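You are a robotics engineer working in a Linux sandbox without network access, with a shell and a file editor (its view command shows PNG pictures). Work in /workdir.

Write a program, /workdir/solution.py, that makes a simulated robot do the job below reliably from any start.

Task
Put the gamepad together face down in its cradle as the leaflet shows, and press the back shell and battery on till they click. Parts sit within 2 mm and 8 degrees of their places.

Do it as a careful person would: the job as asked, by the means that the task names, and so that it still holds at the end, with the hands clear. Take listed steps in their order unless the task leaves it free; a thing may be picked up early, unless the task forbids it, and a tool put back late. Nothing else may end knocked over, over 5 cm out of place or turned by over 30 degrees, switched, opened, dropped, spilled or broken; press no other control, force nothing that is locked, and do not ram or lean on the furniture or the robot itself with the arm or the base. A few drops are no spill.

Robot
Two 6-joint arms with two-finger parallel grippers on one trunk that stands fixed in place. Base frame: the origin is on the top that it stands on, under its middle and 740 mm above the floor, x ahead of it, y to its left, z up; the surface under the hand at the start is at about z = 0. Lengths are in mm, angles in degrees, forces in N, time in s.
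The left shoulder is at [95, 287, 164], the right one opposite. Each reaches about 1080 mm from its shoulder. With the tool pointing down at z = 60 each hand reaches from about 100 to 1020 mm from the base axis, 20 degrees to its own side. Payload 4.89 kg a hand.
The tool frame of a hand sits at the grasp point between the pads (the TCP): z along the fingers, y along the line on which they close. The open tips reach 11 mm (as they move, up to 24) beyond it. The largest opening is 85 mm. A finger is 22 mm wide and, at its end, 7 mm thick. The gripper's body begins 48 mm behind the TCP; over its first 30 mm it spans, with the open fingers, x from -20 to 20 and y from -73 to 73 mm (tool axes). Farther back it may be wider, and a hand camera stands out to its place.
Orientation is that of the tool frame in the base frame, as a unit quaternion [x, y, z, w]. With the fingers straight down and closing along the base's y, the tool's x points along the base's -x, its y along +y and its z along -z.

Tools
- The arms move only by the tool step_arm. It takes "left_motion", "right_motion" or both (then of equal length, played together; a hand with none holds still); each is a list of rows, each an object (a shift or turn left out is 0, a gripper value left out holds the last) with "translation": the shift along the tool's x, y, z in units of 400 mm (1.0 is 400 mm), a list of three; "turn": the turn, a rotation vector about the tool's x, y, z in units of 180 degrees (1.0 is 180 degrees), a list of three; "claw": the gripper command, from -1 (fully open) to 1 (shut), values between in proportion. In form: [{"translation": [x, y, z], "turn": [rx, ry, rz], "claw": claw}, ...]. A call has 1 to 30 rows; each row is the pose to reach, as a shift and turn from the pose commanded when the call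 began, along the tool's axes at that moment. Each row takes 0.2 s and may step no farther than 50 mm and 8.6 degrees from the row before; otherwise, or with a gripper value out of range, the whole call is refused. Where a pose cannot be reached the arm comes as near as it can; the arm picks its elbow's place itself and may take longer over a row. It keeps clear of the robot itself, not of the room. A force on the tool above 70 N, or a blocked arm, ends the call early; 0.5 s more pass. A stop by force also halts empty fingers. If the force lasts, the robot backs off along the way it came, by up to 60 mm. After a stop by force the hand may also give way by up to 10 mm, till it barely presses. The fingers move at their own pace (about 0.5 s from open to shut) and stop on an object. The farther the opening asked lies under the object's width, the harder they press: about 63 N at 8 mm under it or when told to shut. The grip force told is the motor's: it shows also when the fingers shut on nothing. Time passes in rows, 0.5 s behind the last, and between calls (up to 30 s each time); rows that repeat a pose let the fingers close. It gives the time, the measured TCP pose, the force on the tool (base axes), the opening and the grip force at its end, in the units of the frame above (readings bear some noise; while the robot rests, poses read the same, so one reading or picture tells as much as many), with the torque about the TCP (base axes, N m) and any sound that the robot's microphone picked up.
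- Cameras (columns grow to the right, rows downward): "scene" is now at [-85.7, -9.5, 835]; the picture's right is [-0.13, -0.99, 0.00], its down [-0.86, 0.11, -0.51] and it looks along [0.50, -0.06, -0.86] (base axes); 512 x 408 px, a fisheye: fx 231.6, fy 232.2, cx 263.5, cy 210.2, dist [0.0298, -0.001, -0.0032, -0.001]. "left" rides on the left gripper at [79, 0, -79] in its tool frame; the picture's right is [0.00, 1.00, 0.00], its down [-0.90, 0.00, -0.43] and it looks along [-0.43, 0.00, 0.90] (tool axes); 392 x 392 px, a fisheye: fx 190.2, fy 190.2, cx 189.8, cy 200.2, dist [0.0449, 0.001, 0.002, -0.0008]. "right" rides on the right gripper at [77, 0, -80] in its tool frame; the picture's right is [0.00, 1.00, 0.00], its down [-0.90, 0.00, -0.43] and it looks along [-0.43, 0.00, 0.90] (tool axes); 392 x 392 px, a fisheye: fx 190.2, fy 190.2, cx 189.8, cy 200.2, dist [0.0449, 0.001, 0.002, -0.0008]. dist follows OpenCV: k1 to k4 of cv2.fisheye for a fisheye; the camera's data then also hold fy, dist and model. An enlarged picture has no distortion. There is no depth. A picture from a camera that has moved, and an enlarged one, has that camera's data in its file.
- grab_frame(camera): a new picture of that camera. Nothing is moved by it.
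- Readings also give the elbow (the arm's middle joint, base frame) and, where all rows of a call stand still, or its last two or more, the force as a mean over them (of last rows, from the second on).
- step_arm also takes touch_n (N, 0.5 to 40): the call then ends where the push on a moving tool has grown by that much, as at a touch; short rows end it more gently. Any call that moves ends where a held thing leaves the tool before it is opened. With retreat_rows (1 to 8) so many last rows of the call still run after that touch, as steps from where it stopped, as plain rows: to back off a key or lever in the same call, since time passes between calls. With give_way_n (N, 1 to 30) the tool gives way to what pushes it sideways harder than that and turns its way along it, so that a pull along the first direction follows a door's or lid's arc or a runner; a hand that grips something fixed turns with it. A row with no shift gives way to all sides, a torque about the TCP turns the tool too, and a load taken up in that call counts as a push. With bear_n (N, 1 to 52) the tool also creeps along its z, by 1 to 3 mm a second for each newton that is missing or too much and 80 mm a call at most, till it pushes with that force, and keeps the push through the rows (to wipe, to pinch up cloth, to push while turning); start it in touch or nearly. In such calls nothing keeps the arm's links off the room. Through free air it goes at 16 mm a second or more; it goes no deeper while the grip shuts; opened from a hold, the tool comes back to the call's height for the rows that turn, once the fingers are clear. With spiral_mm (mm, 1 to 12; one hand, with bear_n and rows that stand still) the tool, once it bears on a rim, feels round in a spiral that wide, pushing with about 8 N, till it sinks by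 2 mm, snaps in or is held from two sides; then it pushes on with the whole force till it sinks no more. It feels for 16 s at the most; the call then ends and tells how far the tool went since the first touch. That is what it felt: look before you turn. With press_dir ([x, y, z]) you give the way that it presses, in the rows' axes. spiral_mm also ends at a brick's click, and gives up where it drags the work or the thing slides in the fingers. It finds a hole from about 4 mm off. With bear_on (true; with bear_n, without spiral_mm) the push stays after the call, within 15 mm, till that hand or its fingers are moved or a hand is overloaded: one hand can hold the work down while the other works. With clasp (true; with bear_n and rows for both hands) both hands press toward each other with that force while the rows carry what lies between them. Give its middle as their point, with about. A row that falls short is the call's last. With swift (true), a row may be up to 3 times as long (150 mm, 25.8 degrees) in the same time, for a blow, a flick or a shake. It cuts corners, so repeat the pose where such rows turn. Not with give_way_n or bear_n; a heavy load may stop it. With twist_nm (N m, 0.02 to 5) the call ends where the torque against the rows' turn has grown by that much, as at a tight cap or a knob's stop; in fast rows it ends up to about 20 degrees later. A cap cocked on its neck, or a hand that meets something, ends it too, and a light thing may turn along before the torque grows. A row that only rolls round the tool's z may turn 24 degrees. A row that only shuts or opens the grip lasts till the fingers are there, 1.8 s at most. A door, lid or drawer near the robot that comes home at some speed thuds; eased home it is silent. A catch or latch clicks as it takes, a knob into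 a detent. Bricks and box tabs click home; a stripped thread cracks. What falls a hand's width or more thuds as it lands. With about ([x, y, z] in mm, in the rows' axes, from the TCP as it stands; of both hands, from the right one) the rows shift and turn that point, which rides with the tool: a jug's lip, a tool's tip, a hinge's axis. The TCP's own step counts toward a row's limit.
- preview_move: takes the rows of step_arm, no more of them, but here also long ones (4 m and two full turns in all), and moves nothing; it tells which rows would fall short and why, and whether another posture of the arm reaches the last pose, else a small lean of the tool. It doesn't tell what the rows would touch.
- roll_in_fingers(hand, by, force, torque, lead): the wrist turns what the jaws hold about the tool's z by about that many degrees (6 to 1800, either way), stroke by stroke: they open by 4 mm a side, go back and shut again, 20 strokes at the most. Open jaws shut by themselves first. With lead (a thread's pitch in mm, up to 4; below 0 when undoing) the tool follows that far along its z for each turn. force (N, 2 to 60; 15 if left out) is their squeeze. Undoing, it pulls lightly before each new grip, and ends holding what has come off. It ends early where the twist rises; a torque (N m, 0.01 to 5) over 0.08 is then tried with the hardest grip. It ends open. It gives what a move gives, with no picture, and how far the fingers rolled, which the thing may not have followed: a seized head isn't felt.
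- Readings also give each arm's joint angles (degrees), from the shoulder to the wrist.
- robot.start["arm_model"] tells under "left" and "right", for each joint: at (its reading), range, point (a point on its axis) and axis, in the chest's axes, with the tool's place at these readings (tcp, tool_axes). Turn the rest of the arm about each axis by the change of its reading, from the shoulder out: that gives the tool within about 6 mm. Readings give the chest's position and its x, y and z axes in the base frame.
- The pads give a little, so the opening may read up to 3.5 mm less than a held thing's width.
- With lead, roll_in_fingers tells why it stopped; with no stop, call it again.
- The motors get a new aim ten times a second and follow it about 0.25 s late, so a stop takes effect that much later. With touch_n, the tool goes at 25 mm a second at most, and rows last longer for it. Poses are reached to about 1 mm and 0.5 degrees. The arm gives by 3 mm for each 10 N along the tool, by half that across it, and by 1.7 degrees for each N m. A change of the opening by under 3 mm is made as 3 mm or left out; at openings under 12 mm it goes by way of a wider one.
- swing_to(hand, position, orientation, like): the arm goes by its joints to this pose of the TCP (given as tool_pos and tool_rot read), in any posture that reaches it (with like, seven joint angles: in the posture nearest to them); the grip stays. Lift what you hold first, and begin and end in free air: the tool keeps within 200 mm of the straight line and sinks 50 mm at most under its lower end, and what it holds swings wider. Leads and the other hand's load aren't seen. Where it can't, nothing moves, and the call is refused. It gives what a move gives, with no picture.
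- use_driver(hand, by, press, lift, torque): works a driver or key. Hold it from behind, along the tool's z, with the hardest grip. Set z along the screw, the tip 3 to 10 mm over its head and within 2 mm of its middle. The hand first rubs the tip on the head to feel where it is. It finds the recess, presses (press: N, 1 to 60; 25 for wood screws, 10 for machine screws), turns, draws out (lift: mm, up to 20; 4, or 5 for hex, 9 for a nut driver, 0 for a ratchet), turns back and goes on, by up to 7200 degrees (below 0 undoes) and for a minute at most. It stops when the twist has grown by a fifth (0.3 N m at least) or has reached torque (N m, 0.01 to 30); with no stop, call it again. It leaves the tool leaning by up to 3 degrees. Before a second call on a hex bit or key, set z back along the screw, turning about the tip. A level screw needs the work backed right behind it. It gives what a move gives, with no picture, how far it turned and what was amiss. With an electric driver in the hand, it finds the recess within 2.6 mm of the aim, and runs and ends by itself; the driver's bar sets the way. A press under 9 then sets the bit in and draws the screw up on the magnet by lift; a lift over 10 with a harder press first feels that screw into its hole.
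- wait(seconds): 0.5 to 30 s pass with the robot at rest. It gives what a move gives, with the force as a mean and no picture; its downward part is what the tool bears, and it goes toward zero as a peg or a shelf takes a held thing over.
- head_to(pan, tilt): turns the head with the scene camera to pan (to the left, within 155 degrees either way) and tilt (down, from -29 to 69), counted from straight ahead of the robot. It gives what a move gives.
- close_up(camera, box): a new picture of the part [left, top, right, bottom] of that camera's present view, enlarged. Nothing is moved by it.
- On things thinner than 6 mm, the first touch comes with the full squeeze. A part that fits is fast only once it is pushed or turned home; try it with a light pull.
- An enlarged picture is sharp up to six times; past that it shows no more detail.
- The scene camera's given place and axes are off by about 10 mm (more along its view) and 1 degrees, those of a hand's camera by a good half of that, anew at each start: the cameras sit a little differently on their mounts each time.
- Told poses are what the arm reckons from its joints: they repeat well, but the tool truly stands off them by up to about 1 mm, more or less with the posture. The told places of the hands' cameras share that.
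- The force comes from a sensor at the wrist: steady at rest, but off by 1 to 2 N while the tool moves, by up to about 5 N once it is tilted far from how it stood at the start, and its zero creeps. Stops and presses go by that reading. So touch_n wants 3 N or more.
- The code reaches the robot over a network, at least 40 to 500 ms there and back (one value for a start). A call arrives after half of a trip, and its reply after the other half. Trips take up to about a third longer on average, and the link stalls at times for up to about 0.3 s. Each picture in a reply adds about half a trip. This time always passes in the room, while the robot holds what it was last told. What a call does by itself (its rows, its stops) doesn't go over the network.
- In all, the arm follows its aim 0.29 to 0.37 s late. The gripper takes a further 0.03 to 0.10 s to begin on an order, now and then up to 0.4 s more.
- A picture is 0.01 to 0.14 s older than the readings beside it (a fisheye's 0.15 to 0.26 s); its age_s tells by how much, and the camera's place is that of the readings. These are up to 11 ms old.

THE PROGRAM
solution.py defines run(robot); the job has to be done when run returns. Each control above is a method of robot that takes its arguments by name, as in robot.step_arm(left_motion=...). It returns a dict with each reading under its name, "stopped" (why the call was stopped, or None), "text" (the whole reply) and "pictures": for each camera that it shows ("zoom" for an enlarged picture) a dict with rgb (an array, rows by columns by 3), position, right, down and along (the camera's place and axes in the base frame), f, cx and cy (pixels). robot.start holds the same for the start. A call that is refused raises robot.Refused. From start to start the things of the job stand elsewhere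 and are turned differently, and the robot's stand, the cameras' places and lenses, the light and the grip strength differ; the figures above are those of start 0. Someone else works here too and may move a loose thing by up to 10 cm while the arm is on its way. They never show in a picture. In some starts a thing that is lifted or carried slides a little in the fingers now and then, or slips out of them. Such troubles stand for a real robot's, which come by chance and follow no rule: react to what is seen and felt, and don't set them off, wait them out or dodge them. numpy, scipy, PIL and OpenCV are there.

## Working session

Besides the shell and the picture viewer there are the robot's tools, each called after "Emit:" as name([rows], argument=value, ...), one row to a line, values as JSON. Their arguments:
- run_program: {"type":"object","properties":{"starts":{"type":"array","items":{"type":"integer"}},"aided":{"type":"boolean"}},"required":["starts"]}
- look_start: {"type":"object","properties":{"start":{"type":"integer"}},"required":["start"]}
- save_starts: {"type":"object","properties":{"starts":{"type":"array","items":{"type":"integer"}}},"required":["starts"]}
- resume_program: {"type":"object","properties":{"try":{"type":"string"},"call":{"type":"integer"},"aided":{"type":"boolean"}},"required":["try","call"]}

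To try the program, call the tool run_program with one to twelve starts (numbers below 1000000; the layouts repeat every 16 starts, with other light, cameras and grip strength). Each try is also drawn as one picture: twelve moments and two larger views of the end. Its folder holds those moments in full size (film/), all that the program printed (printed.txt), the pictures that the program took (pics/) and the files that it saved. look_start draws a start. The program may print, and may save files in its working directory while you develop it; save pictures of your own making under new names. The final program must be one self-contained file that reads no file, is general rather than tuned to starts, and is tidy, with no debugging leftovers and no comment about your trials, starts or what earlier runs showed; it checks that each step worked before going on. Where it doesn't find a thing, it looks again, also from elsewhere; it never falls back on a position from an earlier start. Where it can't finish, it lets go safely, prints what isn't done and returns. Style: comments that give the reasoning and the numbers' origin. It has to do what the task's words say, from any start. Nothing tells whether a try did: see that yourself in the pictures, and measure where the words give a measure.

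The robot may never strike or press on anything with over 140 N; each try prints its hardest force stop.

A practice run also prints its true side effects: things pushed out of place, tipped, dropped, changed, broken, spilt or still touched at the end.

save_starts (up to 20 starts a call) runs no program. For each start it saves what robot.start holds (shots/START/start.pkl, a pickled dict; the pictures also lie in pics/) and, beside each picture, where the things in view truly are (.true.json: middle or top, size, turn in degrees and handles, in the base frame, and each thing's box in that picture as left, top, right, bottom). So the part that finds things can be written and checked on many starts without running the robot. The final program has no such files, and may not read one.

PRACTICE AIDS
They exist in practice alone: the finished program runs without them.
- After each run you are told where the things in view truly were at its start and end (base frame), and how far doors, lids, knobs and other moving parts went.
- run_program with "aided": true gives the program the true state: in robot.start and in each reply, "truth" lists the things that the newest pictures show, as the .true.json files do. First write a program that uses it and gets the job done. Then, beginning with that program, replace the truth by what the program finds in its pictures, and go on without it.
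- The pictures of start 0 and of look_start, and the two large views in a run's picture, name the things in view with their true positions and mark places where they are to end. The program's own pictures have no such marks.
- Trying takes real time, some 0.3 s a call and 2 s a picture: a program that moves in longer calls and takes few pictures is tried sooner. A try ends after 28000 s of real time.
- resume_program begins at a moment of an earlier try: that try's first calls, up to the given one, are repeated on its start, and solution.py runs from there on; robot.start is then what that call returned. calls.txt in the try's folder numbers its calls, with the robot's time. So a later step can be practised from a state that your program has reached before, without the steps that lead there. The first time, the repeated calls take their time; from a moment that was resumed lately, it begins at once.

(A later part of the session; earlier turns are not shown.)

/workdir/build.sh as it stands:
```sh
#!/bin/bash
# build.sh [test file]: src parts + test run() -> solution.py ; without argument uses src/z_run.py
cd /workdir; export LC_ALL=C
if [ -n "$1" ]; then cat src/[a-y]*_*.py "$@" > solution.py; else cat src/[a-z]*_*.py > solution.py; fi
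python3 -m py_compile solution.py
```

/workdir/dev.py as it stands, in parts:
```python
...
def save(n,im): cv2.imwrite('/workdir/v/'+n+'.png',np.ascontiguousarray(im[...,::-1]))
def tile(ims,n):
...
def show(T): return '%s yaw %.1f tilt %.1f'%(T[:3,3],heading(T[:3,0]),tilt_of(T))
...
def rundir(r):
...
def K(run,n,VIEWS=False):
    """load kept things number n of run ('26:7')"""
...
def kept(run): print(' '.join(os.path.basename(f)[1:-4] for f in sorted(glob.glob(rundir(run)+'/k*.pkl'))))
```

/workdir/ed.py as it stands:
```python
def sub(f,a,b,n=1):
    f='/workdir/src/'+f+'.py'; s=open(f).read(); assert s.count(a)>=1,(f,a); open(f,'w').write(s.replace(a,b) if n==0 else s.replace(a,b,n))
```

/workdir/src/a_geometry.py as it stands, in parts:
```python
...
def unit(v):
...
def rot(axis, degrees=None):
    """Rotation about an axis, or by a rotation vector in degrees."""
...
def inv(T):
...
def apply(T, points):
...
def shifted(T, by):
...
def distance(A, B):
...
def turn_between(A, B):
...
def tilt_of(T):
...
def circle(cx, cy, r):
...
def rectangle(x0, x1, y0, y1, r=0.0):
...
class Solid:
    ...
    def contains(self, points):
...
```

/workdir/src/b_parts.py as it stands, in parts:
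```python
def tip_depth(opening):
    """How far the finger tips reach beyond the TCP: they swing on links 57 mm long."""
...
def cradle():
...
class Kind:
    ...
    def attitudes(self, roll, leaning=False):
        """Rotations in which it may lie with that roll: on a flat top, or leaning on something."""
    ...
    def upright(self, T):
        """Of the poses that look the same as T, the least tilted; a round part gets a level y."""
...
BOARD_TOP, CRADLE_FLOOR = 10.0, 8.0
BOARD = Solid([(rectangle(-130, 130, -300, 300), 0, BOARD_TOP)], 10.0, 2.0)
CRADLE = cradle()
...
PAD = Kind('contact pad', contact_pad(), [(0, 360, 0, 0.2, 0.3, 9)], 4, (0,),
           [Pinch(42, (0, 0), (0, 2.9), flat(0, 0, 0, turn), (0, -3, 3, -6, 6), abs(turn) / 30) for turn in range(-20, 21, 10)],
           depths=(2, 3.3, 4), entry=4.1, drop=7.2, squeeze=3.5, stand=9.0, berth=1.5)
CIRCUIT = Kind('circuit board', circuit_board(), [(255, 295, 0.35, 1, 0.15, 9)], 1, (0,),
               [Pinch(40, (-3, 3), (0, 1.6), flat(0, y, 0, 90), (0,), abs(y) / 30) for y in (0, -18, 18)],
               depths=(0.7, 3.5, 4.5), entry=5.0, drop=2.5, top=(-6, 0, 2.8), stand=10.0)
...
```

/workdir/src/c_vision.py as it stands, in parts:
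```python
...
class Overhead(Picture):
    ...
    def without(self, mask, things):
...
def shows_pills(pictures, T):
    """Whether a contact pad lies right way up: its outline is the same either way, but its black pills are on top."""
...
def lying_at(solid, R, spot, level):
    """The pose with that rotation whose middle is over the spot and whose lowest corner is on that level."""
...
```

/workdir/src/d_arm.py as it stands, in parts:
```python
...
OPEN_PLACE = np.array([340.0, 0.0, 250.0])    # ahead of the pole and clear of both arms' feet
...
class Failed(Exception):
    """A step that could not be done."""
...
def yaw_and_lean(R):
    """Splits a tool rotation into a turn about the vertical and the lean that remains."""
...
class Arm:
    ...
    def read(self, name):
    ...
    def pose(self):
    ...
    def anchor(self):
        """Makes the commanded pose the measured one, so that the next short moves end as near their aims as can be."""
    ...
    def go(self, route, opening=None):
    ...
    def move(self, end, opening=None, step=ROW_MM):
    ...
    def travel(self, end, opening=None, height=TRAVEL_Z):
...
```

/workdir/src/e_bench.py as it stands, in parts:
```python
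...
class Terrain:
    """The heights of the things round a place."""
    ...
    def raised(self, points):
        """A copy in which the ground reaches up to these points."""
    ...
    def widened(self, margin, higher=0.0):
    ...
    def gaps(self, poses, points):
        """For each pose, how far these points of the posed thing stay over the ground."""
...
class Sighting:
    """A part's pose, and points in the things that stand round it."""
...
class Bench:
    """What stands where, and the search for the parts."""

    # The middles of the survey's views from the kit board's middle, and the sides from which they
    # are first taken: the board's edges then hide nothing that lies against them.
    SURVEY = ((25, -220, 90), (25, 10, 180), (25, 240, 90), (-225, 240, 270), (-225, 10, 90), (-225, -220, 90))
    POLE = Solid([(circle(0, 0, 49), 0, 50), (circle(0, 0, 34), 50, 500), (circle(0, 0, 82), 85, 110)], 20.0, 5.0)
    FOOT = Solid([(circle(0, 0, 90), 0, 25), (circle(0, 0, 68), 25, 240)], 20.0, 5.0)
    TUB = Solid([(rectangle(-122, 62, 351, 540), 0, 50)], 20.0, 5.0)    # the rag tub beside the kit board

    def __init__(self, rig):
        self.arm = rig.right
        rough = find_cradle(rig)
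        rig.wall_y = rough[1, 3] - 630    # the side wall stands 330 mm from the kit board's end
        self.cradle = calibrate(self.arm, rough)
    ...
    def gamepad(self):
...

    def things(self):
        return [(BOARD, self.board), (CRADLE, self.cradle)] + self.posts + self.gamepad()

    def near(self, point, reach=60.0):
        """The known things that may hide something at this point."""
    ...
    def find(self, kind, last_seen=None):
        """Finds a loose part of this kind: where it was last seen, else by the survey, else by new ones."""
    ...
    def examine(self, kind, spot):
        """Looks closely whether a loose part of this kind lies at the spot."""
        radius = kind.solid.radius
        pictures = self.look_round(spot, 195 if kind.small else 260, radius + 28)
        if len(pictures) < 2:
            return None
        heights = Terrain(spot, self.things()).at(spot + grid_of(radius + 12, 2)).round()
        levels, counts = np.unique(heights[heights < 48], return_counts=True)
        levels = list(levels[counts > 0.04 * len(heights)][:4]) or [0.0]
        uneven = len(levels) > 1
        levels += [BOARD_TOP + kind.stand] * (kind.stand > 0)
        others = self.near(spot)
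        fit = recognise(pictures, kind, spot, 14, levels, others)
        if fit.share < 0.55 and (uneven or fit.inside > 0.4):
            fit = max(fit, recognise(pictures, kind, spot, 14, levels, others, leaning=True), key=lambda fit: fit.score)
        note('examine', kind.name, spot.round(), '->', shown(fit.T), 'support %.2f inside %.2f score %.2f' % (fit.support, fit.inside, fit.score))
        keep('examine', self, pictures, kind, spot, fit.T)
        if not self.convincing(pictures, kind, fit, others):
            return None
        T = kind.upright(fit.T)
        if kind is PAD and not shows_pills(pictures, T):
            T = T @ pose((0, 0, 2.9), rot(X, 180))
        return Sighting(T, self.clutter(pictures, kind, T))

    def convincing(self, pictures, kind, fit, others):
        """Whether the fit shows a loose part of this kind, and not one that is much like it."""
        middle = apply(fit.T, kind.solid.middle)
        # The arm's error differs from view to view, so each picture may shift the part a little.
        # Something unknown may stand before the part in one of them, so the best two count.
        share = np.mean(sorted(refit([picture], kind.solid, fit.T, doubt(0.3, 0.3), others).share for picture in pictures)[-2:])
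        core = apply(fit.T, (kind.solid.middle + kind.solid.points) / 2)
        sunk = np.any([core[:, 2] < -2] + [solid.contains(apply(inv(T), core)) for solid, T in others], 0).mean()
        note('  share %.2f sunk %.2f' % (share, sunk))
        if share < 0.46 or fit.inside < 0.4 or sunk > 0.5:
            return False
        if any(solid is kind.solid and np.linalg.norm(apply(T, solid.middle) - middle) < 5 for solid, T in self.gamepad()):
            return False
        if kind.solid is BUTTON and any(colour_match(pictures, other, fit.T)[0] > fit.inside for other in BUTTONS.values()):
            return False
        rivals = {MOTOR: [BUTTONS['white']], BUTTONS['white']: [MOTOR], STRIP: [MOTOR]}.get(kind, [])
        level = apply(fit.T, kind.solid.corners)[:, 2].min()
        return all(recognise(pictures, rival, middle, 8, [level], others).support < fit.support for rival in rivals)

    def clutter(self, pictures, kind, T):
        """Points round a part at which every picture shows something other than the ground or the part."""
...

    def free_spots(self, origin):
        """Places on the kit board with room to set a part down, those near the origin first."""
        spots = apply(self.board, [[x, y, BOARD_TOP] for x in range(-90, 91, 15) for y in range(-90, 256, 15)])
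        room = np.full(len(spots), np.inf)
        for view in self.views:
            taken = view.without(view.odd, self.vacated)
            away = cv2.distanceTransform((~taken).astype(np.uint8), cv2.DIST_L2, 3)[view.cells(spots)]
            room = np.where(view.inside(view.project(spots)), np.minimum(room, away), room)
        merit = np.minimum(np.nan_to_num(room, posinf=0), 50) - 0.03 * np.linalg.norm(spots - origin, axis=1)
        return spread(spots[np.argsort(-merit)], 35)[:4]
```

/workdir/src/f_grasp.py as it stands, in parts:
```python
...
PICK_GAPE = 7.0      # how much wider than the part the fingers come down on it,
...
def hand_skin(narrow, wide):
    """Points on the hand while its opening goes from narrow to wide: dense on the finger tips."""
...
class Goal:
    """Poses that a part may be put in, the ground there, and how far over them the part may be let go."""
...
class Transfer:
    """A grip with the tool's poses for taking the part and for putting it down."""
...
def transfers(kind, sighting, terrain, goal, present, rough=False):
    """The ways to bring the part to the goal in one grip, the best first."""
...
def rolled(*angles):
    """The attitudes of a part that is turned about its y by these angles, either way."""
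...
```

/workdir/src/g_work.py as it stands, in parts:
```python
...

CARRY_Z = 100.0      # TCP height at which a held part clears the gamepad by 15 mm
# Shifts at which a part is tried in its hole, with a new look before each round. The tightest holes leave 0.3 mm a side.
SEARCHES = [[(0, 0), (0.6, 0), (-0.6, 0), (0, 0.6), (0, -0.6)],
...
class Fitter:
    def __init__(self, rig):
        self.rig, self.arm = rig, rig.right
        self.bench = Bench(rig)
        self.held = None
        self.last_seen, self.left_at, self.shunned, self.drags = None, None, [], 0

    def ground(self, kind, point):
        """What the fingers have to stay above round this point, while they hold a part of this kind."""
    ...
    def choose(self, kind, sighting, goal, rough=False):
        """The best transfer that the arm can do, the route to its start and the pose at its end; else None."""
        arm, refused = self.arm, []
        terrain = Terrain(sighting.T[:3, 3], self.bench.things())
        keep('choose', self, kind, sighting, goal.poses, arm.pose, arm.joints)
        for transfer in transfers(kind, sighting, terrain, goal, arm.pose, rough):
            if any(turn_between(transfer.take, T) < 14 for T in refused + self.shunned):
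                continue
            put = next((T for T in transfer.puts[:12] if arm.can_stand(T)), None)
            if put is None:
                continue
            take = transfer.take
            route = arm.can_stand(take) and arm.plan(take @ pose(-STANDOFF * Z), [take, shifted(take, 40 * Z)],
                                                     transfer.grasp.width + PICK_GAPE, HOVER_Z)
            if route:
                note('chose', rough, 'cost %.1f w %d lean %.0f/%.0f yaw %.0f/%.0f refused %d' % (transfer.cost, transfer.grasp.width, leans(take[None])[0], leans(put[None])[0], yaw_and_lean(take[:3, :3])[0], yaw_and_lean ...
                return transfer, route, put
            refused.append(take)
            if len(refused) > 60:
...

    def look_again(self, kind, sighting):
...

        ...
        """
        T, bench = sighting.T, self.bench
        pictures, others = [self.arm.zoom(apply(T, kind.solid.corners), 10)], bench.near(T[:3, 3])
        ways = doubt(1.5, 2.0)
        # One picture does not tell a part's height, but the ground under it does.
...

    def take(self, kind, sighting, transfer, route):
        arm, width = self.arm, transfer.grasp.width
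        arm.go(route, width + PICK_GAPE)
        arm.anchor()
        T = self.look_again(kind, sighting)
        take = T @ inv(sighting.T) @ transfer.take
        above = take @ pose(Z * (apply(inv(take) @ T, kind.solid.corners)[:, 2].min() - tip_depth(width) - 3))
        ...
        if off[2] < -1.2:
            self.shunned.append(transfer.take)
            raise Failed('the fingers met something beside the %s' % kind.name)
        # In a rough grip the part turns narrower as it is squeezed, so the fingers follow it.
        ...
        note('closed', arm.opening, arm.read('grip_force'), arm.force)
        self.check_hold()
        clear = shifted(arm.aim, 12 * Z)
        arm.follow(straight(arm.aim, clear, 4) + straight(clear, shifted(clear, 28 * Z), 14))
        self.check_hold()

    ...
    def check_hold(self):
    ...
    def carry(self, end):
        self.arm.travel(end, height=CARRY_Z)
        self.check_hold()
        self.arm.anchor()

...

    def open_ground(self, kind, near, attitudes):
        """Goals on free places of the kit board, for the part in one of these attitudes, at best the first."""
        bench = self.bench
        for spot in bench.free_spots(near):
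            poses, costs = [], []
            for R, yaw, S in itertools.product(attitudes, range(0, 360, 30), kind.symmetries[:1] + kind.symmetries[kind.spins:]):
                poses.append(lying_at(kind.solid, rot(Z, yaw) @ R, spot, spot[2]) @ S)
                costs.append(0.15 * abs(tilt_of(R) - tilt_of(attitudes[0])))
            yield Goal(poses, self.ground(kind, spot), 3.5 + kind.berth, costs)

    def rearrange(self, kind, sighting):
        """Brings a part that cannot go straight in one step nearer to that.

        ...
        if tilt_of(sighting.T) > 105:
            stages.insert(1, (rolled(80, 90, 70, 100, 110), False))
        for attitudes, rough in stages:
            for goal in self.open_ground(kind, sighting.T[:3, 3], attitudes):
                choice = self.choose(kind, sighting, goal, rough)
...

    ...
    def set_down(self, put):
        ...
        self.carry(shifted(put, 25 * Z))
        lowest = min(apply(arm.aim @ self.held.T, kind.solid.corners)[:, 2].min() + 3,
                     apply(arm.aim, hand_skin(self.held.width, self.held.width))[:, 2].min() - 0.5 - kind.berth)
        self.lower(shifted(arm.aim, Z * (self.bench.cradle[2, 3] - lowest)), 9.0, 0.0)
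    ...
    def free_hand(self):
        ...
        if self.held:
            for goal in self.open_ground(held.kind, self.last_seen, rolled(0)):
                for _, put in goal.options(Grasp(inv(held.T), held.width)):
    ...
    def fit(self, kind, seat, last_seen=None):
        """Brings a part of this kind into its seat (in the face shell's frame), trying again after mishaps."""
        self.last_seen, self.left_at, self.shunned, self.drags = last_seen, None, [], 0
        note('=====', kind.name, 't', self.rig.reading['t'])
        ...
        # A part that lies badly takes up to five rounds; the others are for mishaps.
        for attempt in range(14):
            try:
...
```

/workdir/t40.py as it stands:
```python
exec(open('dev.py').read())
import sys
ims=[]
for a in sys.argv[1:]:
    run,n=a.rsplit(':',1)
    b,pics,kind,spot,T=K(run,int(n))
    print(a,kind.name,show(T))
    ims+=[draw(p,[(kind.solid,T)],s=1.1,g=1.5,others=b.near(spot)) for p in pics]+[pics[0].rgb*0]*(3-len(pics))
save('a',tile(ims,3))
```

```bash
cd /workdir && sed -n '405,425p' runs/041_start28/log.txt | cut -c1-220; echo; sed -n '293,312p' runs/041_start23/log.txt | cut -c1-150; echo; sed -n '/===== menu/,/===== cross/p' runs/041_start28/log.txt | cut -c1-150 | head -100
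```

```text
[2554] down [ 0.12 -0.34 -0.04] 0.22 [ 0.8  0.2 -0.1] None
[2559] closed 56.0 25.9 [ 0.5  0.2 -0.1]
[2572] held [-0.35  0.06  0.04] [ 0.2 -0.1  0. ] support 0.51 share 0.65
[2572] gamepad [ 0.21  0.64 -0.54] [ 0.92  0.03 13.01] 0.01 support 0.59 0.75
[2579] begin [ 0.14  0.16 -0.02] [-0.29  0.24  0.05] [ 0.5  0.4 -0.5]
[2592] lower to -1.0: [0.18 0.28 1.96] [-0.1 -0.1  1.4] stopped in row 12 (right hand): the force on the tool change
[2599] CHECK back shell [-0.08 -0.05  1.18] [-0.  -0.4  0.1] support 0.56 share 0.73 raised 0.56
[2624] press 13.0 [0.09 0.57 0.53] [-2.3 -2.2 13.2] None
[2638] press 26.0 [0.29 0.57 0.33] [-4.3 -4.9 25.8] None
[2648] HEARD  snap
stops so far: 1, the hardest at 70 N
stopped in row 3 (right hand): the force on the tool passed its limit at 70 N (the readings are from after the stop); the commanded pose is now the measured one
[2648] STOP stopped in row 3 (right hand): the force on the tool passed its limit at 70 N (the readings are from after the stop); the commanded pose is now the me [268.9, -8.7, 71.2] y-89.8 t179.9
[2648] press 39.0 [ 0.59  0.77 -0.17] [0.7 0.2 1.1] stopped in row 3 (right hand): the force on the tool passed its limit at 70 N (the readings are from after the stop); the commanded pose is now the measured one
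[2655] ===== battery t 2010.2
[2688] examine battery [391.  31.  17.] -> [392.28, 30.95, 9.54] y4.3 t0.0 support 0.38 inside 0.86 score 0.73
[2688]   share 0.69 sunk 0.00
[2695] chose False cost 1.4 w 32 lean 0/0 yaw 94/90 refused 0 [ 0.   0.  22.9]
[2698] again [-0.5   0.28 -0.44] turn 0.0 tilt 0.0 support 0.43 share 0.74 in 0.78
[2701] down [ 0.06 -0.41  0.13] 0.30 [ 0.5 -0.3 -0.2] None
[2706] closed 32.0 25.4 [ 0.5  0.1 -0.2]

[1669] STRAYS ['menu strip']
[1673] gamepad [-0.11 -0.01 -0.12] [ 0.66 -0.17 12.95] 0.03 support 0.56 0.47
[1674] CHECK menu strip [ 0.15 -0.03  0.58] [ 0.3  1.3 -0.1] support 0.71 share 0.90 raised 0.73
[1674] STRAYS []
[1674] ===== circuit board t 1328.8
[1687] examine circuit board [ 299. -210.   20.] -> [299.73, -209.82, 19.3] y-0.1 t0.0 support 0.61 inside 0.86 score 0.96
[1687]   share 0.82 sunk 0.00
[1691] chose False cost 3.1 w 40 lean 0/0 yaw 90/90 refused 0 [18.  -0.  17.7]
[1695] again [0.24 0.74 0.15] turn 0.1 tilt 0.1 support 0.68 share 0.85 in 0.63
[1698] down [-0.18 -0.24  0.  ] 0.27 [-0.4 -0.1  0.3] None
[1703] closed 40.1 20.1 [-0.9 -0.3  0.8]
[1712] held [-0.12  0.47  0.18] [-0.1  0.1  0.1] support 0.54 share 0.70
[1713] gamepad [-0.23  0.63 -0.26] [ 0.59 -0.27 13.04] 0.07 support 0.57 0.64
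[1719] begin [-0.   -0.36 -0.38] [0.48 0.28 0.01] [-0.4 -0.5 -0.4]
[1738] lower to 0.4: [-0.5  -0.16  0.52] [-0.3  0.4  0.2] None
[1747] gamepad [-0.15  0.38 -0.32] [ 0.78 -0.33 13.05] 0.10 support 0.61 0.60
[1748] CHECK circuit board [-0.4  -0.2  -0.07] [-0.  -0.9 -0.2] support 0.61 share 0.77 raised 0.62
[1752] gamepad [ 0.02 -0.17 -0.17] [ 0.64 -0.2  12.95] -0.06 support 0.46 0.56
[1752] CHECK motor [-0.02  0.21 -0.42] [ 0.6 -0.2  0.6] support 0.58 share 0.74 raised 0.59
[1752] CHECK motor [0.34 0.15 0.12] [-0.6 -0.4  0. ] support 0.58 share 0.72 raised 0.58

[ 996] ===== menu strip t 747.3
[1077] examine menu strip [114. 228.   6.] -> [114.2, 232.75, -0.05] y-107.9 t21.8 support 0.25 inside 0.91 score 0.58
[1077]   share 0.50 sunk 0.00
[1090] chose False cost 4.6 w 32 lean 12/10 yaw 72/-0 refused 0 [-0.7  0.  26.6]
[1093] again [-0.05 -0.09 -0.06] turn 0.9 tilt 22.7 support 0.26 share 0.57 in 0.95
[1096] down [ 0.29 -0.33 -0.15] 0.13 [0.1 0.  0.4] None
[1097] closed 32.0 13.8 [0.  0.1 0.5]
[1105] held [ 0.23 -0.   -0.  ] [ 0.1 -0.2 -0.2] support 0.36 share 0.53
[1105] gamepad [ 0.25  0.26 -0.1 ] [ 0.56  0.42 12.89] 0.01 support 0.48 0.50
[1109] begin [0.22 0.23 0.07] [ 0.91 -0.65  0.17] [ 0.2 -0.2 -0.1]
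[1112] lower to 1.4: [0.32 0.43 7.27] [0.5 0.1 0.7] stopped in row 7 (right hand): the force on the tool changed
[1118] begin [-0.01  0.01  0.02] [-0.01  0.27  0.14] [ 0.  -0.1 -0.3]
[1121] lower to 1.4: [0.09 0.31 6.83] [ 0.1 -0.2  0.1] stopped in row 5 (right hand): the force on the tool changed
[1126] begin [-0.04 -0.09 -0.13] [0.35 0.85 0.22] [ 0.4  0.1 -0.3]
[1130] lower to 1.4: [0.56 0.11 7.27] [0.1 0.  0.3] stopped in row 6 (right hand): the force on the tool changed
[1136] begin [ 0.08 -0.02 -0.27] [-0.58 -1.1   0.18] [ 0.2 -0.1  0.1]
[1138] lower to 1.4: [0.08 0.08 8.03] [ 0.  -0.2  0. ] stopped in row 3 (right hand): the force on the tool changed
[1143] begin [-0.01 -0.07  0.13] [-1.39  0.28  0.14] [0.4 0.  0. ]
[1146] lower to 1.4: [0.29 0.03 8.13] [0.2 0.  0.2] stopped in row 7 (right hand): the force on the tool changed
[1152] held [-0.33  0.   -0.02] [-0.  -0.4 -0. ] support 0.36 share 0.55
[1152] gamepad [0.56 0.3  0.07] [ 0.56  0.4  12.92] 0.09 support 0.50 0.51
[1157] begin [-0.05 -0.1  -0.32] [ 0.36 -0.16  0.24] [ 0.2  0.2 -0.1]
[1159] lower to 2.2: [0.25 0.3  6.58] [ 0.3 -0.7  0.5] stopped in row 7 (right hand): the force on the tool changed
[1165] begin [ 0.03  0.1  -0.11] [1.05 1.1  0.18] [ 0.5 -0.3 -0.3]
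[1168] lower to 2.2: [0.03 0.2  7.68] [0.1 0.4 0. ] stopped in row 5 (right hand): the force on the tool changed
[1174] begin [-0.02  0.14 -0.13] [ 0.24 -0.39  0.14] [ 0.6  0.  -0.3]
[1177] lower to 2.2: [-0.08  0.34  6.87] [0.3 0.  0.3] stopped in row 6 (right hand): the force on the tool changed
[1182] begin [ 0.2  0.1 -0.1] [ 0.   -1.65  0.16] [ 0.3 -0.3 -0.3]
[1185] lower to 2.2: [0.1  0.1  7.69] [-0.3 -0.1  0.4] stopped in row 4 (right hand): the force on the tool changed
[1190] begin [-0.01  0.11 -0.05] [0.35 0.65 0.13] [ 0.4  0.  -0.1]
[1194] lower to 2.2: [-0.01 -0.16  7.64] [-0.4  0.2  0.3] stopped in row 7 (right hand): the force on the tool changed
[1200] held [-0.06  0.   -0.01] [-0.  -0.1 -0. ] support 0.45 share 0.65
[1201] gamepad [0.44 0.18 0.3 ] [ 0.29  0.4  12.91] 0.14 support 0.48 0.50
[1206] begin [ 0.2  -0.1   0.07] [-0.19 -1.61  0.08] [ 0.  -0.3 -0.2]
[1209] lower to 2.2: [ 0.33 -0.4   6.18] [0.3 0.6 0.5] stopped in row 9 (right hand): the force on the tool changed
[1215] begin [ 0.12 -0.05 -0.31] [ 0.85 -0.24  0.1 ] [ 0.3 -0.2 -0.7]
[1218] lower to 2.2: [-0.04  0.15  7.27] [0.1 0.  0.5] stopped in row 5 (right hand): the force on the tool changed
[1224] begin [ 0.2  -0.02 -0.11] [ 0.28 -1.84  0.16] [ 0.6 -0.2 -0.7]
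[1227] lower to 2.2: [ 0.2  -0.02  7.36] [0.  0.2 1. ] stopped in row 6 (right hand): the force on the tool changed
[1232] begin [-0.13 -0.05 -0.04] [-0.75  0.81  0.14] [ 0.5 -0.3 -0.4]
[1236] lower to 2.2: [ 0.17 -0.19  7.53] [-0.1  0.   0.5] stopped in row 6 (right hand): the force on the tool changed
[1241] begin [ 0.05  0.01 -0.43] [0.97 0.8  0.1 ] [ 0.  -0.1 -0.4]
[1244] lower to 2.2: [-0.05  0.14  7.04] [0.4 0.4 0.4] stopped in row 5 (right hand): the force on the tool changed
[1249] begin [-0.12 -0.09 -0.06] [-0.06  0.58  0.19] [ 0.4 -0.1 -0.2]
[1252] lower to 2.2: [-0.12 -0.09  7.21] [ 0.1 -0.1  0.7] stopped in row 6 (right hand): the force on the tool changed
[1257] begin [-0.06 -0.08 -0.1 ] [ 0.17 -0.01  0.17] [ 0.2  0.  -0.4]
[1260] lower to 2.2: [-0.06 -0.18  7.17] [ 0.4 -0.1  0.6] stopped in row 5 (right hand): the force on the tool changed
[1265] begin [-0.05 -0.01 -0.32] [-0.87 -0.34  0.15] [ 0.3 -0.2 -0.2]
[1268] lower to 2.2: [-0.21 -0.21  7.16] [0.  0.2 0.5] stopped in row 6 (right hand): the force on the tool changed
[1273] begin [-0.11  0.03 -0.1 ] [ 0.17 -0.01  0.17] [ 0.3 -0.6 -0.1]
[1276] lower to 2.2: [-0.11  0.03  7.17] [0.  0.5 0.5] stopped in row 6 (right hand): the force on the tool changed
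[1282] held [ 0.19 -0.    0.01] [-0.1  0.2  0. ] support 0.45 share 0.66
[1283] gamepad [ 0.39  0.1  -0.03] [ 0.35  0.48 12.92] 0.16 support 0.48 0.50
[1283] TROUBLE the menu strip does not go in
[1298] begin [-0.01 -0.1  -0.16] [-0.36 -0.69  0.08] [-0.2  0.2  0.3]
[1301] lower to 0.0: [-0.21 -0.3   2.84] [ 0.  -0.4  0.5] stopped in row 11 (right hand): the force on the tool change
[1333] examine menu strip [365. -56.  15.] -> [367.83, -56.01, 11.55] y177.8 t65.6 support 0.26 inside 0.93 score 0.64
[1333]   share 0.51 sunk 0.00
[1341] chose False cost 5.7 w 32 lean 16/50 yaw -0/30 refused 0 [-3.1 -0.  25.9]
[1344] again [2.18 0.73 0.76] turn 7.5 tilt 73.1 support 0.55 share 0.85 in 0.98
[1346] down [ 0.38 -0.03 -0.12] 0.16 [-0.3  0.2  0.9] None
[1349] closed 32.0 11.1 [-0.4  0.3  0.8]
[1363] begin [ 0.01 -0.01 -0.07] [-0.24  0.89  0.02] [ 1.3 -0.7 -1.4]
[1367] lower to 0.0: [0.11 0.19 0.53] [0.1 0.  0.6] None
[1383] examine menu strip [365. -55.  15.] -> [365.34, -55.39, 8.78] y29.8 t0.0 support 0.48 inside 0.96 score 0.83
[1384]   share 0.80 sunk 0.00
[1389] chose False cost 4.3 w 32 lean 0/0 yaw 30/180 refused 0 [-2.5 -0.  25.7]
[1391] again [-0.64  0.52  0.32] turn 0.2 tilt 0.0 support 0.44 share 0.82 in 0.96
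[1393] down [0.05 0.17 0.33] 0.18 [ 0.3 -0.2 -0.1] None
[1395] closed 32.0 11.3 [ 0.3 -0.3  0.4]
[1404] held [-0.3   0.07  0.03] [-0.1 -1.5  0.1] support 0.43 share 0.62
[1405] gamepad [-0.43  0.32  0.12] [ 0.65  0.28 12.9 ] 0.09 support 0.55 0.44
[1409] begin [-0.08 -0.12 -0.31] [-1.5  -0.07 -0.23] [ 0.2 -0.1  0.6]
[1411] lower to 3.6: [-0.18 -0.32  3.49] [-0.1  0.2 -0.5] None
[1415] gamepad [-0.43  0.11  0.04] [ 0.71  0.25 12.87] 0.08 support 0.49 0.44
[1416] CHECK menu strip [-0.26 -0.19  0.96] [ 0.4  2.2 -0.2] support 0.62 share 0.87 raised 0.61
[1416] ===== cross key t 1097.8
```

```bash
cd /workdir && cat t44.py; python3 - <<'E'
exec(open('dev.py').read())
kept('41:19')
E
sed -n '/===== menu/,$p' runs/041_start19/log.txt | cut -c1-170 | tail -24 | head -12
```

```text
exec(open('dev.py').read())
for run,n in (('36:3',72),('36:3',63),('36:12',130),('36:12',69)):
    f,kind,s,poses,tool,joints=K(run,n)
    b=f.bench
    print(run,kind.name,show(s.T),len(s.clutter))
    terrain=Terrain(s.T[:3,3],b.things())
    spot=poses[0][:3,3]*[1,1,0]+[0,0,10]
    goal=Goal([lying_at(kind.solid,rot(Z,y)@s.T[:3,:3],spot,10) for y in range(0,360,30)],Terrain(spot,b.things()[:1]),3.5)
    for rough in (False,True):
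        t0=time.time(); tr=transfers(kind,s,terrain,goal,tool,rough)
        print(rough,len(tr),'%.1f s'%(time.time()-t0))
        seen=[]
        for t in tr:
            if any(turn_between(t.take,T)<14 for T in seen): continue
            seen.append(t.take); y,l=yaw_and_lean(t.take[:3,:3])
            if len(seen)<5: print('  %.1f (%.1f) w%d d%d yaw %.0f lean'%(t.cost,t.grasp.cost,t.grasp.width,t.grasp.depth,y),l.round(),'axis',t.take[:3,2].round(2))
001_survey 002_examine 003_choose 004_again 005_both 006_seat 007_examine 008_choose 009_again 010_both 011_seat 012_examine 013_choose 014_again 015_both 016_seat 017_examine 018_choose 019_again 020_both 021_seat 022_examine 023_choose 024_again 025_both 026_seat 027_survey 028_examine 029_choose 030_again 031_both 032_seat 033_examine 034_choose 035_again 036_examine 037_choose 038_again 039_examine 040_choose 041_again 042_examine 043_choose 044_again 045_examine 046_choose 047_again 048_examine 049_choose 050_again 051_examine 052_choose 053_again 054_examine 055_choose 056_again 057_examine 058_survey 059_examine 060_examine 061_examine 062_examine 063_examine 064_survey 065_examine 066_examine 067_examine 068_examine 069_examine 070_choose 071_again 072_examine 073_choose 074_again 075_examine 076_survey 077_examine 078_examine 079_choose 080_choose 081_choose 082_choose 083_choose 084_choose 085_choose 086_choose 087_choose 088_choose 089_choose 090_choose 091_examine 092_choose 093_choose 094_choose 095_choose 096_choose 097_choose 098_choose 099_choose 100_choose 101_again 102_examine 103_choose 104_choose 105_choose 106_choose 107_choose 108_again 109_examine 110_choose 111_choose 112_choose 113_choose 114_choose 115_again
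[1910]   share 0.52 sunk 0.00
[1933] chose False cost 1.6 w 32 lean 1/1 yaw 29/29 refused 0 [ 4.  -0.  20.4]
[1938] again [0.28 0.02 0.02] turn 0.3 tilt 91.1 support 0.35 share 0.54 in 0.97
[1941] down [ 0.32 -0.19  0.14] 0.32 [ 0.7 -0.3  0.7] None
[1944] closed 32.0 14.3 [ 0.6 -0.1  0.7]
[1956] begin [-0.01  0.11  0.18] [ 0.35  0.45 -0.59] [0.7 0.6 0.7]
[1961] lower to 0.0: [-0.3  -0.12  2.18] [-0.1 -0.7  1. ] stopped in row 13 (right hand): the force on the tool change
[1987] examine menu strip [260. 345.  16.] -> [254.8, 342.3, 15.65] y22.0 t86.6 support 0.32 inside 0.94 score 0.68
[1987]   share 0.49 sunk 0.00
[2021] chose False cost 1.9 w 32 lean 3/3 yaw 29/29 refused 0 [ 4.  -0.  20.4]
[2026] again [ 0.35  0.15 -0.95] turn 0.7 tilt 86.3 support 0.34 share 0.55 in 0.97
[2029] down [-0.36 -0.01 -0.24] 0.13 [0.3 0.4 0.9] None
```

```bash
cd /workdir && cat > t47.py <<'E'
exec(open('dev.py').read())
import sys
for n in sys.argv[2:]:
    f,kind,s,poses,tool,joints=K(sys.argv[1],int(n))
    b=f.bench
    print(n,kind.name,show(s.T),len(s.clutter),'goal',poses[0][:3,3], len(f.shunned))
    terrain=Terrain(s.T[:3,3],b.things())
    goal=Goal(poses,f.ground(kind,poses[0][:3,3]),3.5+kind.berth)
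    t0=time.time(); tr=transfers(kind,s,terrain,goal,tool)
    print(len(tr),'%.1f s'%(time.time()-t0))
    seen=[]
    for t in tr:
        if any(turn_between(t.take,T)<14 for T in seen): continue
        seen.append(t.take); y,l=yaw_and_lean(t.take[:3,:3])
        if len(seen)<5: print('  %.1f (%.1f) w%d d%d yaw %.0f lean'%(t.cost,t.grasp.cost,t.grasp.width,t.grasp.depth,y),l.round(),'axis',t.take[:3,2].round(2),'put lean',yaw_and_lean(t.puts[0][:3,:3])[1].round())
E
python3 t47.py 41:19 103 104 107; python3 t40.py 41:19:102 41:19:33 41:19:70 2>&1 | tail -3
```

```text
103 menu strip [253.86 340.71  15.37] yaw -130.7 tilt 90.9 0 goal [260.39 344.82   9.1 ] 2
62 1.2 s
  7.4 (2.4) w32 d4 yaw -151 lean [  0. -31.  -0.] axis [-0.45 -0.26 -0.86] put lean [ 0. 50.  0.]
  7.5 (2.4) w32 d4 yaw 29 lean [-0. 31.  0.] axis [-0.45 -0.26 -0.86] put lean [  0. -50.   0.]
  8.0 (3.6) w32 d4 yaw 29 lean [-0. 51.  0.] axis [-0.67 -0.38 -0.63] put lean [  0. -30.   0.]
  10.0 (5.2) w32 d4 yaw -151 lean [  0. -51.  -0.] axis [-0.67 -0.38 -0.63] put lean [-0. 30.  0.]
104 menu strip [253.86 340.71  15.37] yaw -130.7 tilt 90.9 0 goal [245.15 239.86   9.1 ] 2
62 1.0 s
  7.4 (2.4) w32 d4 yaw -151 lean [  0. -31.  -0.] axis [-0.45 -0.26 -0.86] put lean [ 0. 50.  0.]
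  7.5 (2.4) w32 d4 yaw 29 lean [-0. 31.  0.] axis [-0.45 -0.26 -0.86] put lean [  0. -50.   0.]
  8.0 (3.6) w32 d4 yaw 29 lean [-0. 51.  0.] axis [-0.67 -0.38 -0.63] put lean [  0. -30.   0.]
  10.0 (5.2) w32 d4 yaw -151 lean [  0. -51.  -0.] axis [-0.67 -0.38 -0.63] put lean [ 0. 30.  0.]
107 menu strip [253.86 340.71  15.37] yaw -130.7 tilt 90.9 0 goal [255.16 341.88  15.38] 2
207 2.1 s
  1.6 (1.3) w32 d9 yaw 29 lean [-0.  1.  0.] axis [-0.01 -0.01 -1.  ] put lean [-0.  1.  0.]
  3.9 (1.6) w32 d6 yaw 29 lean [ -0. -19.   0.] axis [ 0.29  0.16 -0.94] put lean [ -0. -19.   0.]
  4.2 (1.6) w32 d6 yaw 29 lean [-0. 21.  0.] axis [-0.31 -0.18 -0.93] put lean [-0. 21.  0.]
  7.4 (2.7) w32 d4 yaw 29 lean [ -0. -39.   0.] axis [ 0.55  0.31 -0.78] put lean [ -0. -39.   0.]
    b,pics,kind,spot,T=K(run,int(n))
    ^^^^^^^^^^^^^^^^^^
ValueError: too many values to unpack (expected 5)
```

```bash
cd /workdir && cat > t48.py <<'E'
exec(open('dev.py').read())
import re
# how deep do accepted fits sink into board / table?
for d in sorted(glob.glob('runs/041_start*')):
    r='41:'+d.split('start')[1]; out=[]
    L=open(d+'/log.txt').read().split('\n')
    sh=[L[i+1] for i,l in enumerate(L) if '] examine' in l]
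    for f,l in zip(sorted(glob.glob(d+'/k*_examine.pkl')),sh):
        b,pics,kind,spot,T=K(r,int(os.path.basename(f)[1:4]))
        share,sunk=map(float,re.findall(r'share ([\d.]+) sunk ([\d.]+)',l)[0])
        if share<0.46 or sunk>0.5: continue
        q=apply(inv(b.board)@T,kind.solid.points)
        depth=(BOARD_TOP*(np.abs(q[:,:2])<[128,298]).all(1)-q[:,2]).max()
        if depth>1.0: out.append('%s:%s %.1f t%.0f'%(os.path.basename(f)[1:4],kind.name[:6],depth,tilt_of(T)))
    print(r,out)
E
python3 t48.py
```

```text
41:16 []
41:17 []
41:18 []
41:19 ['033:menu s 2.6 t0', '036:menu s 2.9 t0', '039:menu s 2.5 t0', '042:menu s 2.4 t0', '045:menu s 2.9 t0', '048:menu s 2.5 t0', '051:menu s 2.6 t0', '054:menu s 2.5 t0', '069:menu s 4.7 t28', '072:menu s 3.2 t28']
41:20 []
41:22 []
41:23 ['083:should 1.2 t80']
41:24 []
41:25 []
41:26 []
41:28 []
41:29 []
```

```bash
cd /workdir && python3 - <<'E'
from ed import sub
sub('e_bench','(circle(0, 0, 82), 85, 110)]','(rectangle(-40, 78, -36, 36), 85, 110)]')
sub('e_bench','''    def things(self):
        return [(BOARD, self.board), (CRADLE, self.cradle)] + self.posts + self.gamepad()
''','''    def kit(self):
        return [(BOARD, self.board), (CRADLE, self.cradle)] + self.gamepad()

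    def things(self):
        return self.kit() + self.posts
''')
sub('g_work','bench.near(T[:3, 3])\n        ways','bench.kit()\n        ways')
sub('e_bench','''        if not self.convincing(pictures, kind, fit, others):
            return None
        T = kind.upright(fit.T)
        if kind is PAD and not shows_pills(pictures, T):
            T = T @ pose((0, 0, 2.9), rot(X, 180))
        return Sighting(T, self.clutter(pictures, kind, T))
''','''        fit.T = kind.upright(fit.T)
        if kind is PAD and not shows_pills(pictures, fit.T):
            fit.T = fit.T @ pose((0, 0, 2.9), rot(X, 180))
        return Sighting(fit.T, self.clutter(pictures, kind, fit.T)) if self.convincing(pictures, kind, fit, others) else None
''')
sub('e_bench','''        if share < 0.46 or fit.inside < 0.4 or sunk > 0.5:
''','''        # Heights are seen to about a millimetre: a fit that dips deeper into the board or the table is of something flatter.
        points = apply(inv(self.board) @ fit.T, kind.solid.points)
        dip = (BOARD_TOP * (np.abs(points[:, :2]) < BOARD.high[:2] - 2).all(1) - points[:, 2]).max()
        if share < 0.46 or fit.inside < 0.4 or sunk > 0.5 or dip > 2.2:
''')
sub('e_bench','''np.any([core[:, 2] < -2] + [solid.contains(apply(inv(T), core)) for solid, T in others], 0).mean()''','''np.any([solid.contains(apply(inv(T), core)) for solid, T in self.things()], 0).mean()''')
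sub('e_bench','''    def free_spots(self, origin):
        """Places on the kit board with room to set a part down, those near the origin first."""''','''    def free_spots(self):
        """Places on the kit board with room to set a part down, first those that the arm reaches from all sides."""''')
sub('e_bench','np.linalg.norm(spots - origin, axis=1)','np.linalg.norm((spots - OPEN_PLACE)[:, :2], axis=1)')
sub('g_work','''    def open_ground(self, kind, near, attitudes):''','''    def open_ground(self, kind, attitudes):''')
sub('g_work','bench.free_spots(near)','bench.free_spots()')
sub('g_work','''                poses.append(lying_at(kind.solid, rot(Z, yaw) @ R, spot, spot[2]) @ S)
                costs.append(0.15 * abs(tilt_of(R) - tilt_of(attitudes[0])))
''','''                poses.append(lying_at(kind.solid, rot(Z, yaw) @ R, spot, spot[2]) @ S)
                # A part on its side is next taken from where its top points, so that had best be toward the arm.
                away = (rot(Z, yaw) @ R @ Z) @ unit((spot - self.arm.chain.base) * [1, 1, 0])
                costs.append(0.15 * abs(tilt_of(R) - tilt_of(attitudes[0])) + 2 * away * (tilt_of(R) > 30))
''')
sub('g_work','self.open_ground(kind, sighting.T[:3, 3], attitudes)','self.open_ground(kind, attitudes)')
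sub('g_work','self.open_ground(held.kind, self.last_seen, rolled(0))','self.open_ground(held.kind, rolled(0))')
sub('g_work','''            stages.insert(1, (rolled(80, 90, 70, 100, 110), False))
''','''            # A pad cannot rest on its side: turned past upright, it topples onto its back.
            stages.insert(1, (rolled(60, 65, 70, 75, 80) if kind is PAD else rolled(80, 90, 70, 100, 110), False))
''')
sub('b_parts','(0, -3, 3, -6, 6), abs(turn) / 30)','(0, -3, 3, -6, 6, -8.5, 8.5), abs(turn) / 30)')
sub('g_work','''            if any(turn_between(transfer.take, T) < 14 for T in refused + self.shunned):''','''            if any(turn_between(transfer.take, T) < 14 and distance(transfer.take, T) < 25 for T in refused + self.shunned):''')
sub('g_work','''        arm, width = self.arm, transfer.grasp.width
        arm.go(''','''        arm, width = self.arm, transfer.grasp.width
        # A grip that fails is not tried again at this place.
        self.shunned.append(transfer.take)
        self.misses += 1
        arm.go(''')
sub('g_work','''            self.shunned.append(transfer.take)
            raise Failed('the fingers met''','''            raise Failed('the fingers met''')
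sub('g_work','''        self.check_hold()
        clear = shifted(arm.aim, 12 * Z)''','''        self.check_hold()
        self.shunned.pop()
        self.misses = 0
        clear = shifted(arm.aim, 12 * Z)''')
sub('g_work','''        self.last_seen, self.left_at, self.shunned, self.drags = None, None, [], 0''','''        self.start_afresh()

    def start_afresh(self, last_seen=None):
        """Forgets what has been tried on the last part."""
        self.last_seen, self.left_at, self.shunned, self.misses, self.drags = last_seen, None, [], 0, 0''')
sub('g_work','''        self.last_seen, self.left_at, self.shunned, self.drags = last_seen, None, [], 0''','''        self.start_afresh(last_seen)''')
sub('g_work','''        bench = self.bench
        sighting = bench.find(kind, self.last_seen)
''','''        bench = self.bench
        if self.misses == 3:
            # What three grips in a row have missed may only look like the part, so other spots come first.
            bench.passed_over.setdefault(kind, []).append(self.last_seen)
            self.last_seen, self.misses = None, 0
        sighting = bench.find(kind, self.last_seen)
''')
sub('g_work','range(14)','range(20)')
sub('g_work','''        self.arm.travel(end, height=CARRY_Z)
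''','''        """Carries the part low, so that it does not fall far if it slips."""
        held = self.held
        points = np.vstack([apply(held.T, held.kind.solid.corners), hand_skin(held.width, held.width)])
        hanging = max(-(points @ T[2, :3]).min() for T in (self.arm.pose, end))
        self.arm.travel(end, height=min(CLEAR_Z + hanging, CARRY_Z))
''')
sub('g_work','''CARRY_Z = 100.0      # TCP height at which a held part clears the gamepad by 15 mm
''','''CLEAR_Z = 58.0       # 7 mm over the back shell on the gamepad, and over the tub and the pole's foot
CARRY_Z = 100.0      # TCP height at which any held part is above that
''')
sub('g_work','''[:, 2].min() + 3,
''','''[:, 2].min() + 3 - 3 * kind.berth,
''')
E
./build.sh; cat > t49.py <<'E'
exec(open('dev.py').read())
import sys
n=int(os.path.basename(sorted(glob.glob(rundir('41:20')+'/k*_choose.pkl'))[-1])[1:4])
f,kind,s,poses,tool,joints=K('41:20',n)
b=f.bench
print(n,kind.name,show(s.T),len(s.clutter),'goal',poses[0][:3,3], b.cradle[:3,3])
s.T[2,3]=b.cradle[2,3]+4.7
s.clutter=s.clutter[:0]
s.T[:2,3]=350,20
terrain=Terrain(s.T[:3,3],b.things()[:1])
for ML in (58,72):
  MAX_LEAN=ML
  for att in (60,65,70,75,80):
    spot=np.array([350,20,b.cradle[2,3]])
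    goal=Goal([lying_at(kind.solid,rot(Z,y)@R,spot,spot[2]) for R in rolled(att) for y in range(0,360,90)],terrain.widened(0,1.5),5)
    t0=time.time(); tr=transfers(kind,s,terrain,goal,tool)
    print(ML,att,len(tr),'%.1f s'%(time.time()-t0))
    seen=[]
    for t in tr:
        l=yaw_and_lean(t.take[:3,:3])[1].round()
        if any(np.allclose(l,m,atol=2) for m in seen): continue
        seen.append(l)
        if len(seen)<4: print('  %.1f (%.1f) w%d d%.1f lean'%(t.cost,t.grasp.cost,t.grasp.width,t.grasp.depth),l,'put lean',yaw_and_lean(t.puts[0][:3,:3])[1].round(),apply(inv(t.grasp.T),[0,0,1.5]).round(1),'room %.1f'%terrain.gaps(t.take[None],hand_skin(42,49))[0])
E
python3 t49.py
```

```text
117 contact pad [263.62 -29.32  15.13] yaw 45.2 tilt 180.0 11514 goal [362.6   90.27  30.19] [254.91  90.3    9.6 ]
58 60 0 0.5 s
58 65 0 0.5 s
58 70 0 0.3 s
58 75 1 0.4 s
  30.8 (8.4) w42 d2.0 lean [ -0. -50.   0.] put lean [11. 55.  0.] [ 8.5 -0.  21.8] room 0.2
58 80 25 0.5 s
  24.0 (6.3) w42 d3.3 lean [ 0. 50.  0.] put lean [  0. -50.   0.] [-8.5  0.  20.5] room -0.1
  29.9 (8.4) w42 d2.0 lean [ -0. -50.   0.] put lean [11. 50.  0.] [ 8.5 -0.  21.8] room 0.2
72 60 0 0.8 s
72 65 1 1.5 s
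  32.7 (8.4) w42 d2.0 lean [ -0. -50.   0.] put lean [11. 65.  0.] [ 8.5 -0.  21.8] room 0.2
72 70 25 1.5 s
  24.5 (6.3) w42 d3.3 lean [ 0. 60.  0.] put lean [  0. -50.   0.] [-8.5  0.  20.2] room -0.1
  31.8 (8.4) w42 d2.0 lean [ -0. -50.   0.] put lean [11. 60.  0.] [ 8.5 -0.  21.8] room 0.2
72 75 49 1.1 s
  15.3 (8.1) w42 d2.0 lean [  0. -40.   0.] put lean [ 0. 65.  0.] [ 8.5  0.  21.9] room 1.1
  24.1 (6.3) w42 d3.3 lean [ 0. 60.  0.] put lean [  0. -45.   0.] [-8.5  0.  20.2] room -0.1
  30.8 (8.4) w42 d2.0 lean [ -0. -50.   0.] put lean [11. 55.  0.] [ 8.5 -0.  21.8] room 0.2
72 80 93 1.7 s
  14.9 (8.1) w42 d2.0 lean [  0. -40.   0.] put lean [ 0. 60.  0.] [ 8.5  0.  21.9] room 1.1
  23.8 (6.3) w42 d3.3 lean [ 0. 60.  0.] put lean [  0. -40.   0.] [-8.5  0.  20.2] room -0.1
  24.0 (6.3) w42 d3.3 lean [ 0. 50.  0.] put lean [  0. -50.   0.] [-8.5  0.  20.5] room -0.1
```

```bash
cd /workdir && python3 - <<'E'
from ed import sub
sub('f_grasp',"MAX_LEAN = 58.0 ","MAX_LEAN = 72.0 ")
sub('f_grasp','''    """A grip with the tool's poses for taking the part and for putting it down."""

    def __init__(self, cost, grasp, take, puts):
        self.cost, self.grasp, self.take, self.puts = cost, grasp, take, puts''','''    """A grip with the tool's poses for taking the part and for putting it down, and the room under the fingers at the first."""

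    def __init__(self, cost, grasp, take, room, puts):
        self.cost, self.grasp, self.take, self.room, self.puts = cost, grasp, take, room, puts''')
sub('f_grasp','Transfer(cost, grasp, tool, [T','Transfer(cost, grasp, tool, room, [T')
sub('g_work','''        # A thin part that lies flat offers so little that the finger tips go right down to the ground.
        end = shifted(take, -2.5 * Z * (transfer.grasp.depth < 2.5))
''','''        # A thin part that lies flat offers so little that the finger tips feel for the ground first.
        feeling = kind in (PAD, CIRCUIT) and transfer.room < 1.3
        end = shifted(take, -3.5 * Z * feeling)
''')
sub('g_work','''        # In a rough grip the part''','''        if feeling:
            # The tips reach farther as the fingers close.
            growth = (tip_depth(width - 2) - tip_depth(width + PICK_GAPE)) * -take[2, 2]
            arm.anchor()
            arm.move(shifted(arm.aim, Z * round(growth + 0.4 * kind.berth)))
        # In a rough grip the part''')
sub('e_bench','''    def free_spots(self):''','''    def loose_things(self):
        """Points over what the survey shows to lie about, as high as the tallest part."""
        cells = np.vstack([view.low + np.argwhere(view.without(view.foreign, self.vacated + self.kit()[1:])) for view in self.views])
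        return np.c_[cells, np.full(len(cells), self.cradle[2, 3] + 18)]

    def free_spots(self):''')
sub('g_work','''    def open_ground(self, kind, attitudes):
        """Goals on free places of the kit board, for the part in one of these attitudes, at best the first."""
        bench = self.bench
        for spot in bench.free_spots():
''','''    def open_ground(self, kind, attitudes):
        """Goals on free places of the kit board, for the part in one of these attitudes, at best the first."""
        bench = self.bench
        # A pad that is to topple may fall a little farther, which lets the hand lean more.
        drop = 11.0 if kind is PAD and 30 < tilt_of(attitudes[0]) < 90 else 3.5 + kind.berth
        for spot in bench.free_spots():
''')
sub('g_work','yield Goal(poses, self.ground(kind, spot), 3.5 + kind.berth, costs)','yield Goal(poses, self.ground(kind, spot).raised(bench.loose_things()), drop, costs)')
sub('f_grasp','Grasp:\n    """A way to hold a part: the tool\'s pose in the part\'s frame."""\n\n    def __init__(self, T, width, depth=0.0, cost=0.0, rough=False):\n        self.T, self.width, self.depth, self.cost, self.rough = T, width, depth, cost, rough','Grasp:\n    """A way to hold a part: the tool\'s pose in the part\'s frame."""\n\n    def __init__(self, T, width, cost=0.0, rough=False):\n        self.T, self.width, self.cost, self.rough = T, width, cost, rough')
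sub('f_grasp','pinch.width, depth, cost)','pinch.width, cost)')
sub('f_grasp','round(width), depth, cost, rough=True','round(width), cost, rough=True')
E
./build.sh; cat > t50.py <<'E'
exec(open('dev.py').read())
import sys
ims=[]
for r in ('41:20','41:19','41:23','41:17'):
    n=int(os.path.basename(sorted(glob.glob(rundir(r)+'/k*_choose.pkl'))[-1 if r<'41:21' else 3])[1:4])
    f,kind,s,poses,tool,joints=K(r,n,True)
    b=f.bench
    t=Terrain(np.array([300,b.cradle[1,3],0]),b.things()); t.__class__.HALF
    Terrain.HALF=330.
    t=Terrain(np.array([250,b.cradle[1,3],0]),b.things()).raised(b.loose_things()).widened(0.5)
    Terrain.HALF=180.
    im=cv2.applyColorMap(np.clip(t.height*5,0,255).astype(np.uint8),cv2.COLORMAP_VIRIDIS)[...,::-1].copy()
    for i,sp in enumerate(b.free_spots()):
        c=((sp[:2]-t.low)/.5).astype(int); cv2.circle(im,(int(c[1]),int(c[0])),40-8*i,(255,0,0),3)
    ims.append(cv2.resize(im[::-1,::-1],None,fx=.45,fy=.45,interpolation=cv2.INTER_AREA))
save('a',tile(ims,2))
E
python3 t50.py
```

```text
(no output)
```

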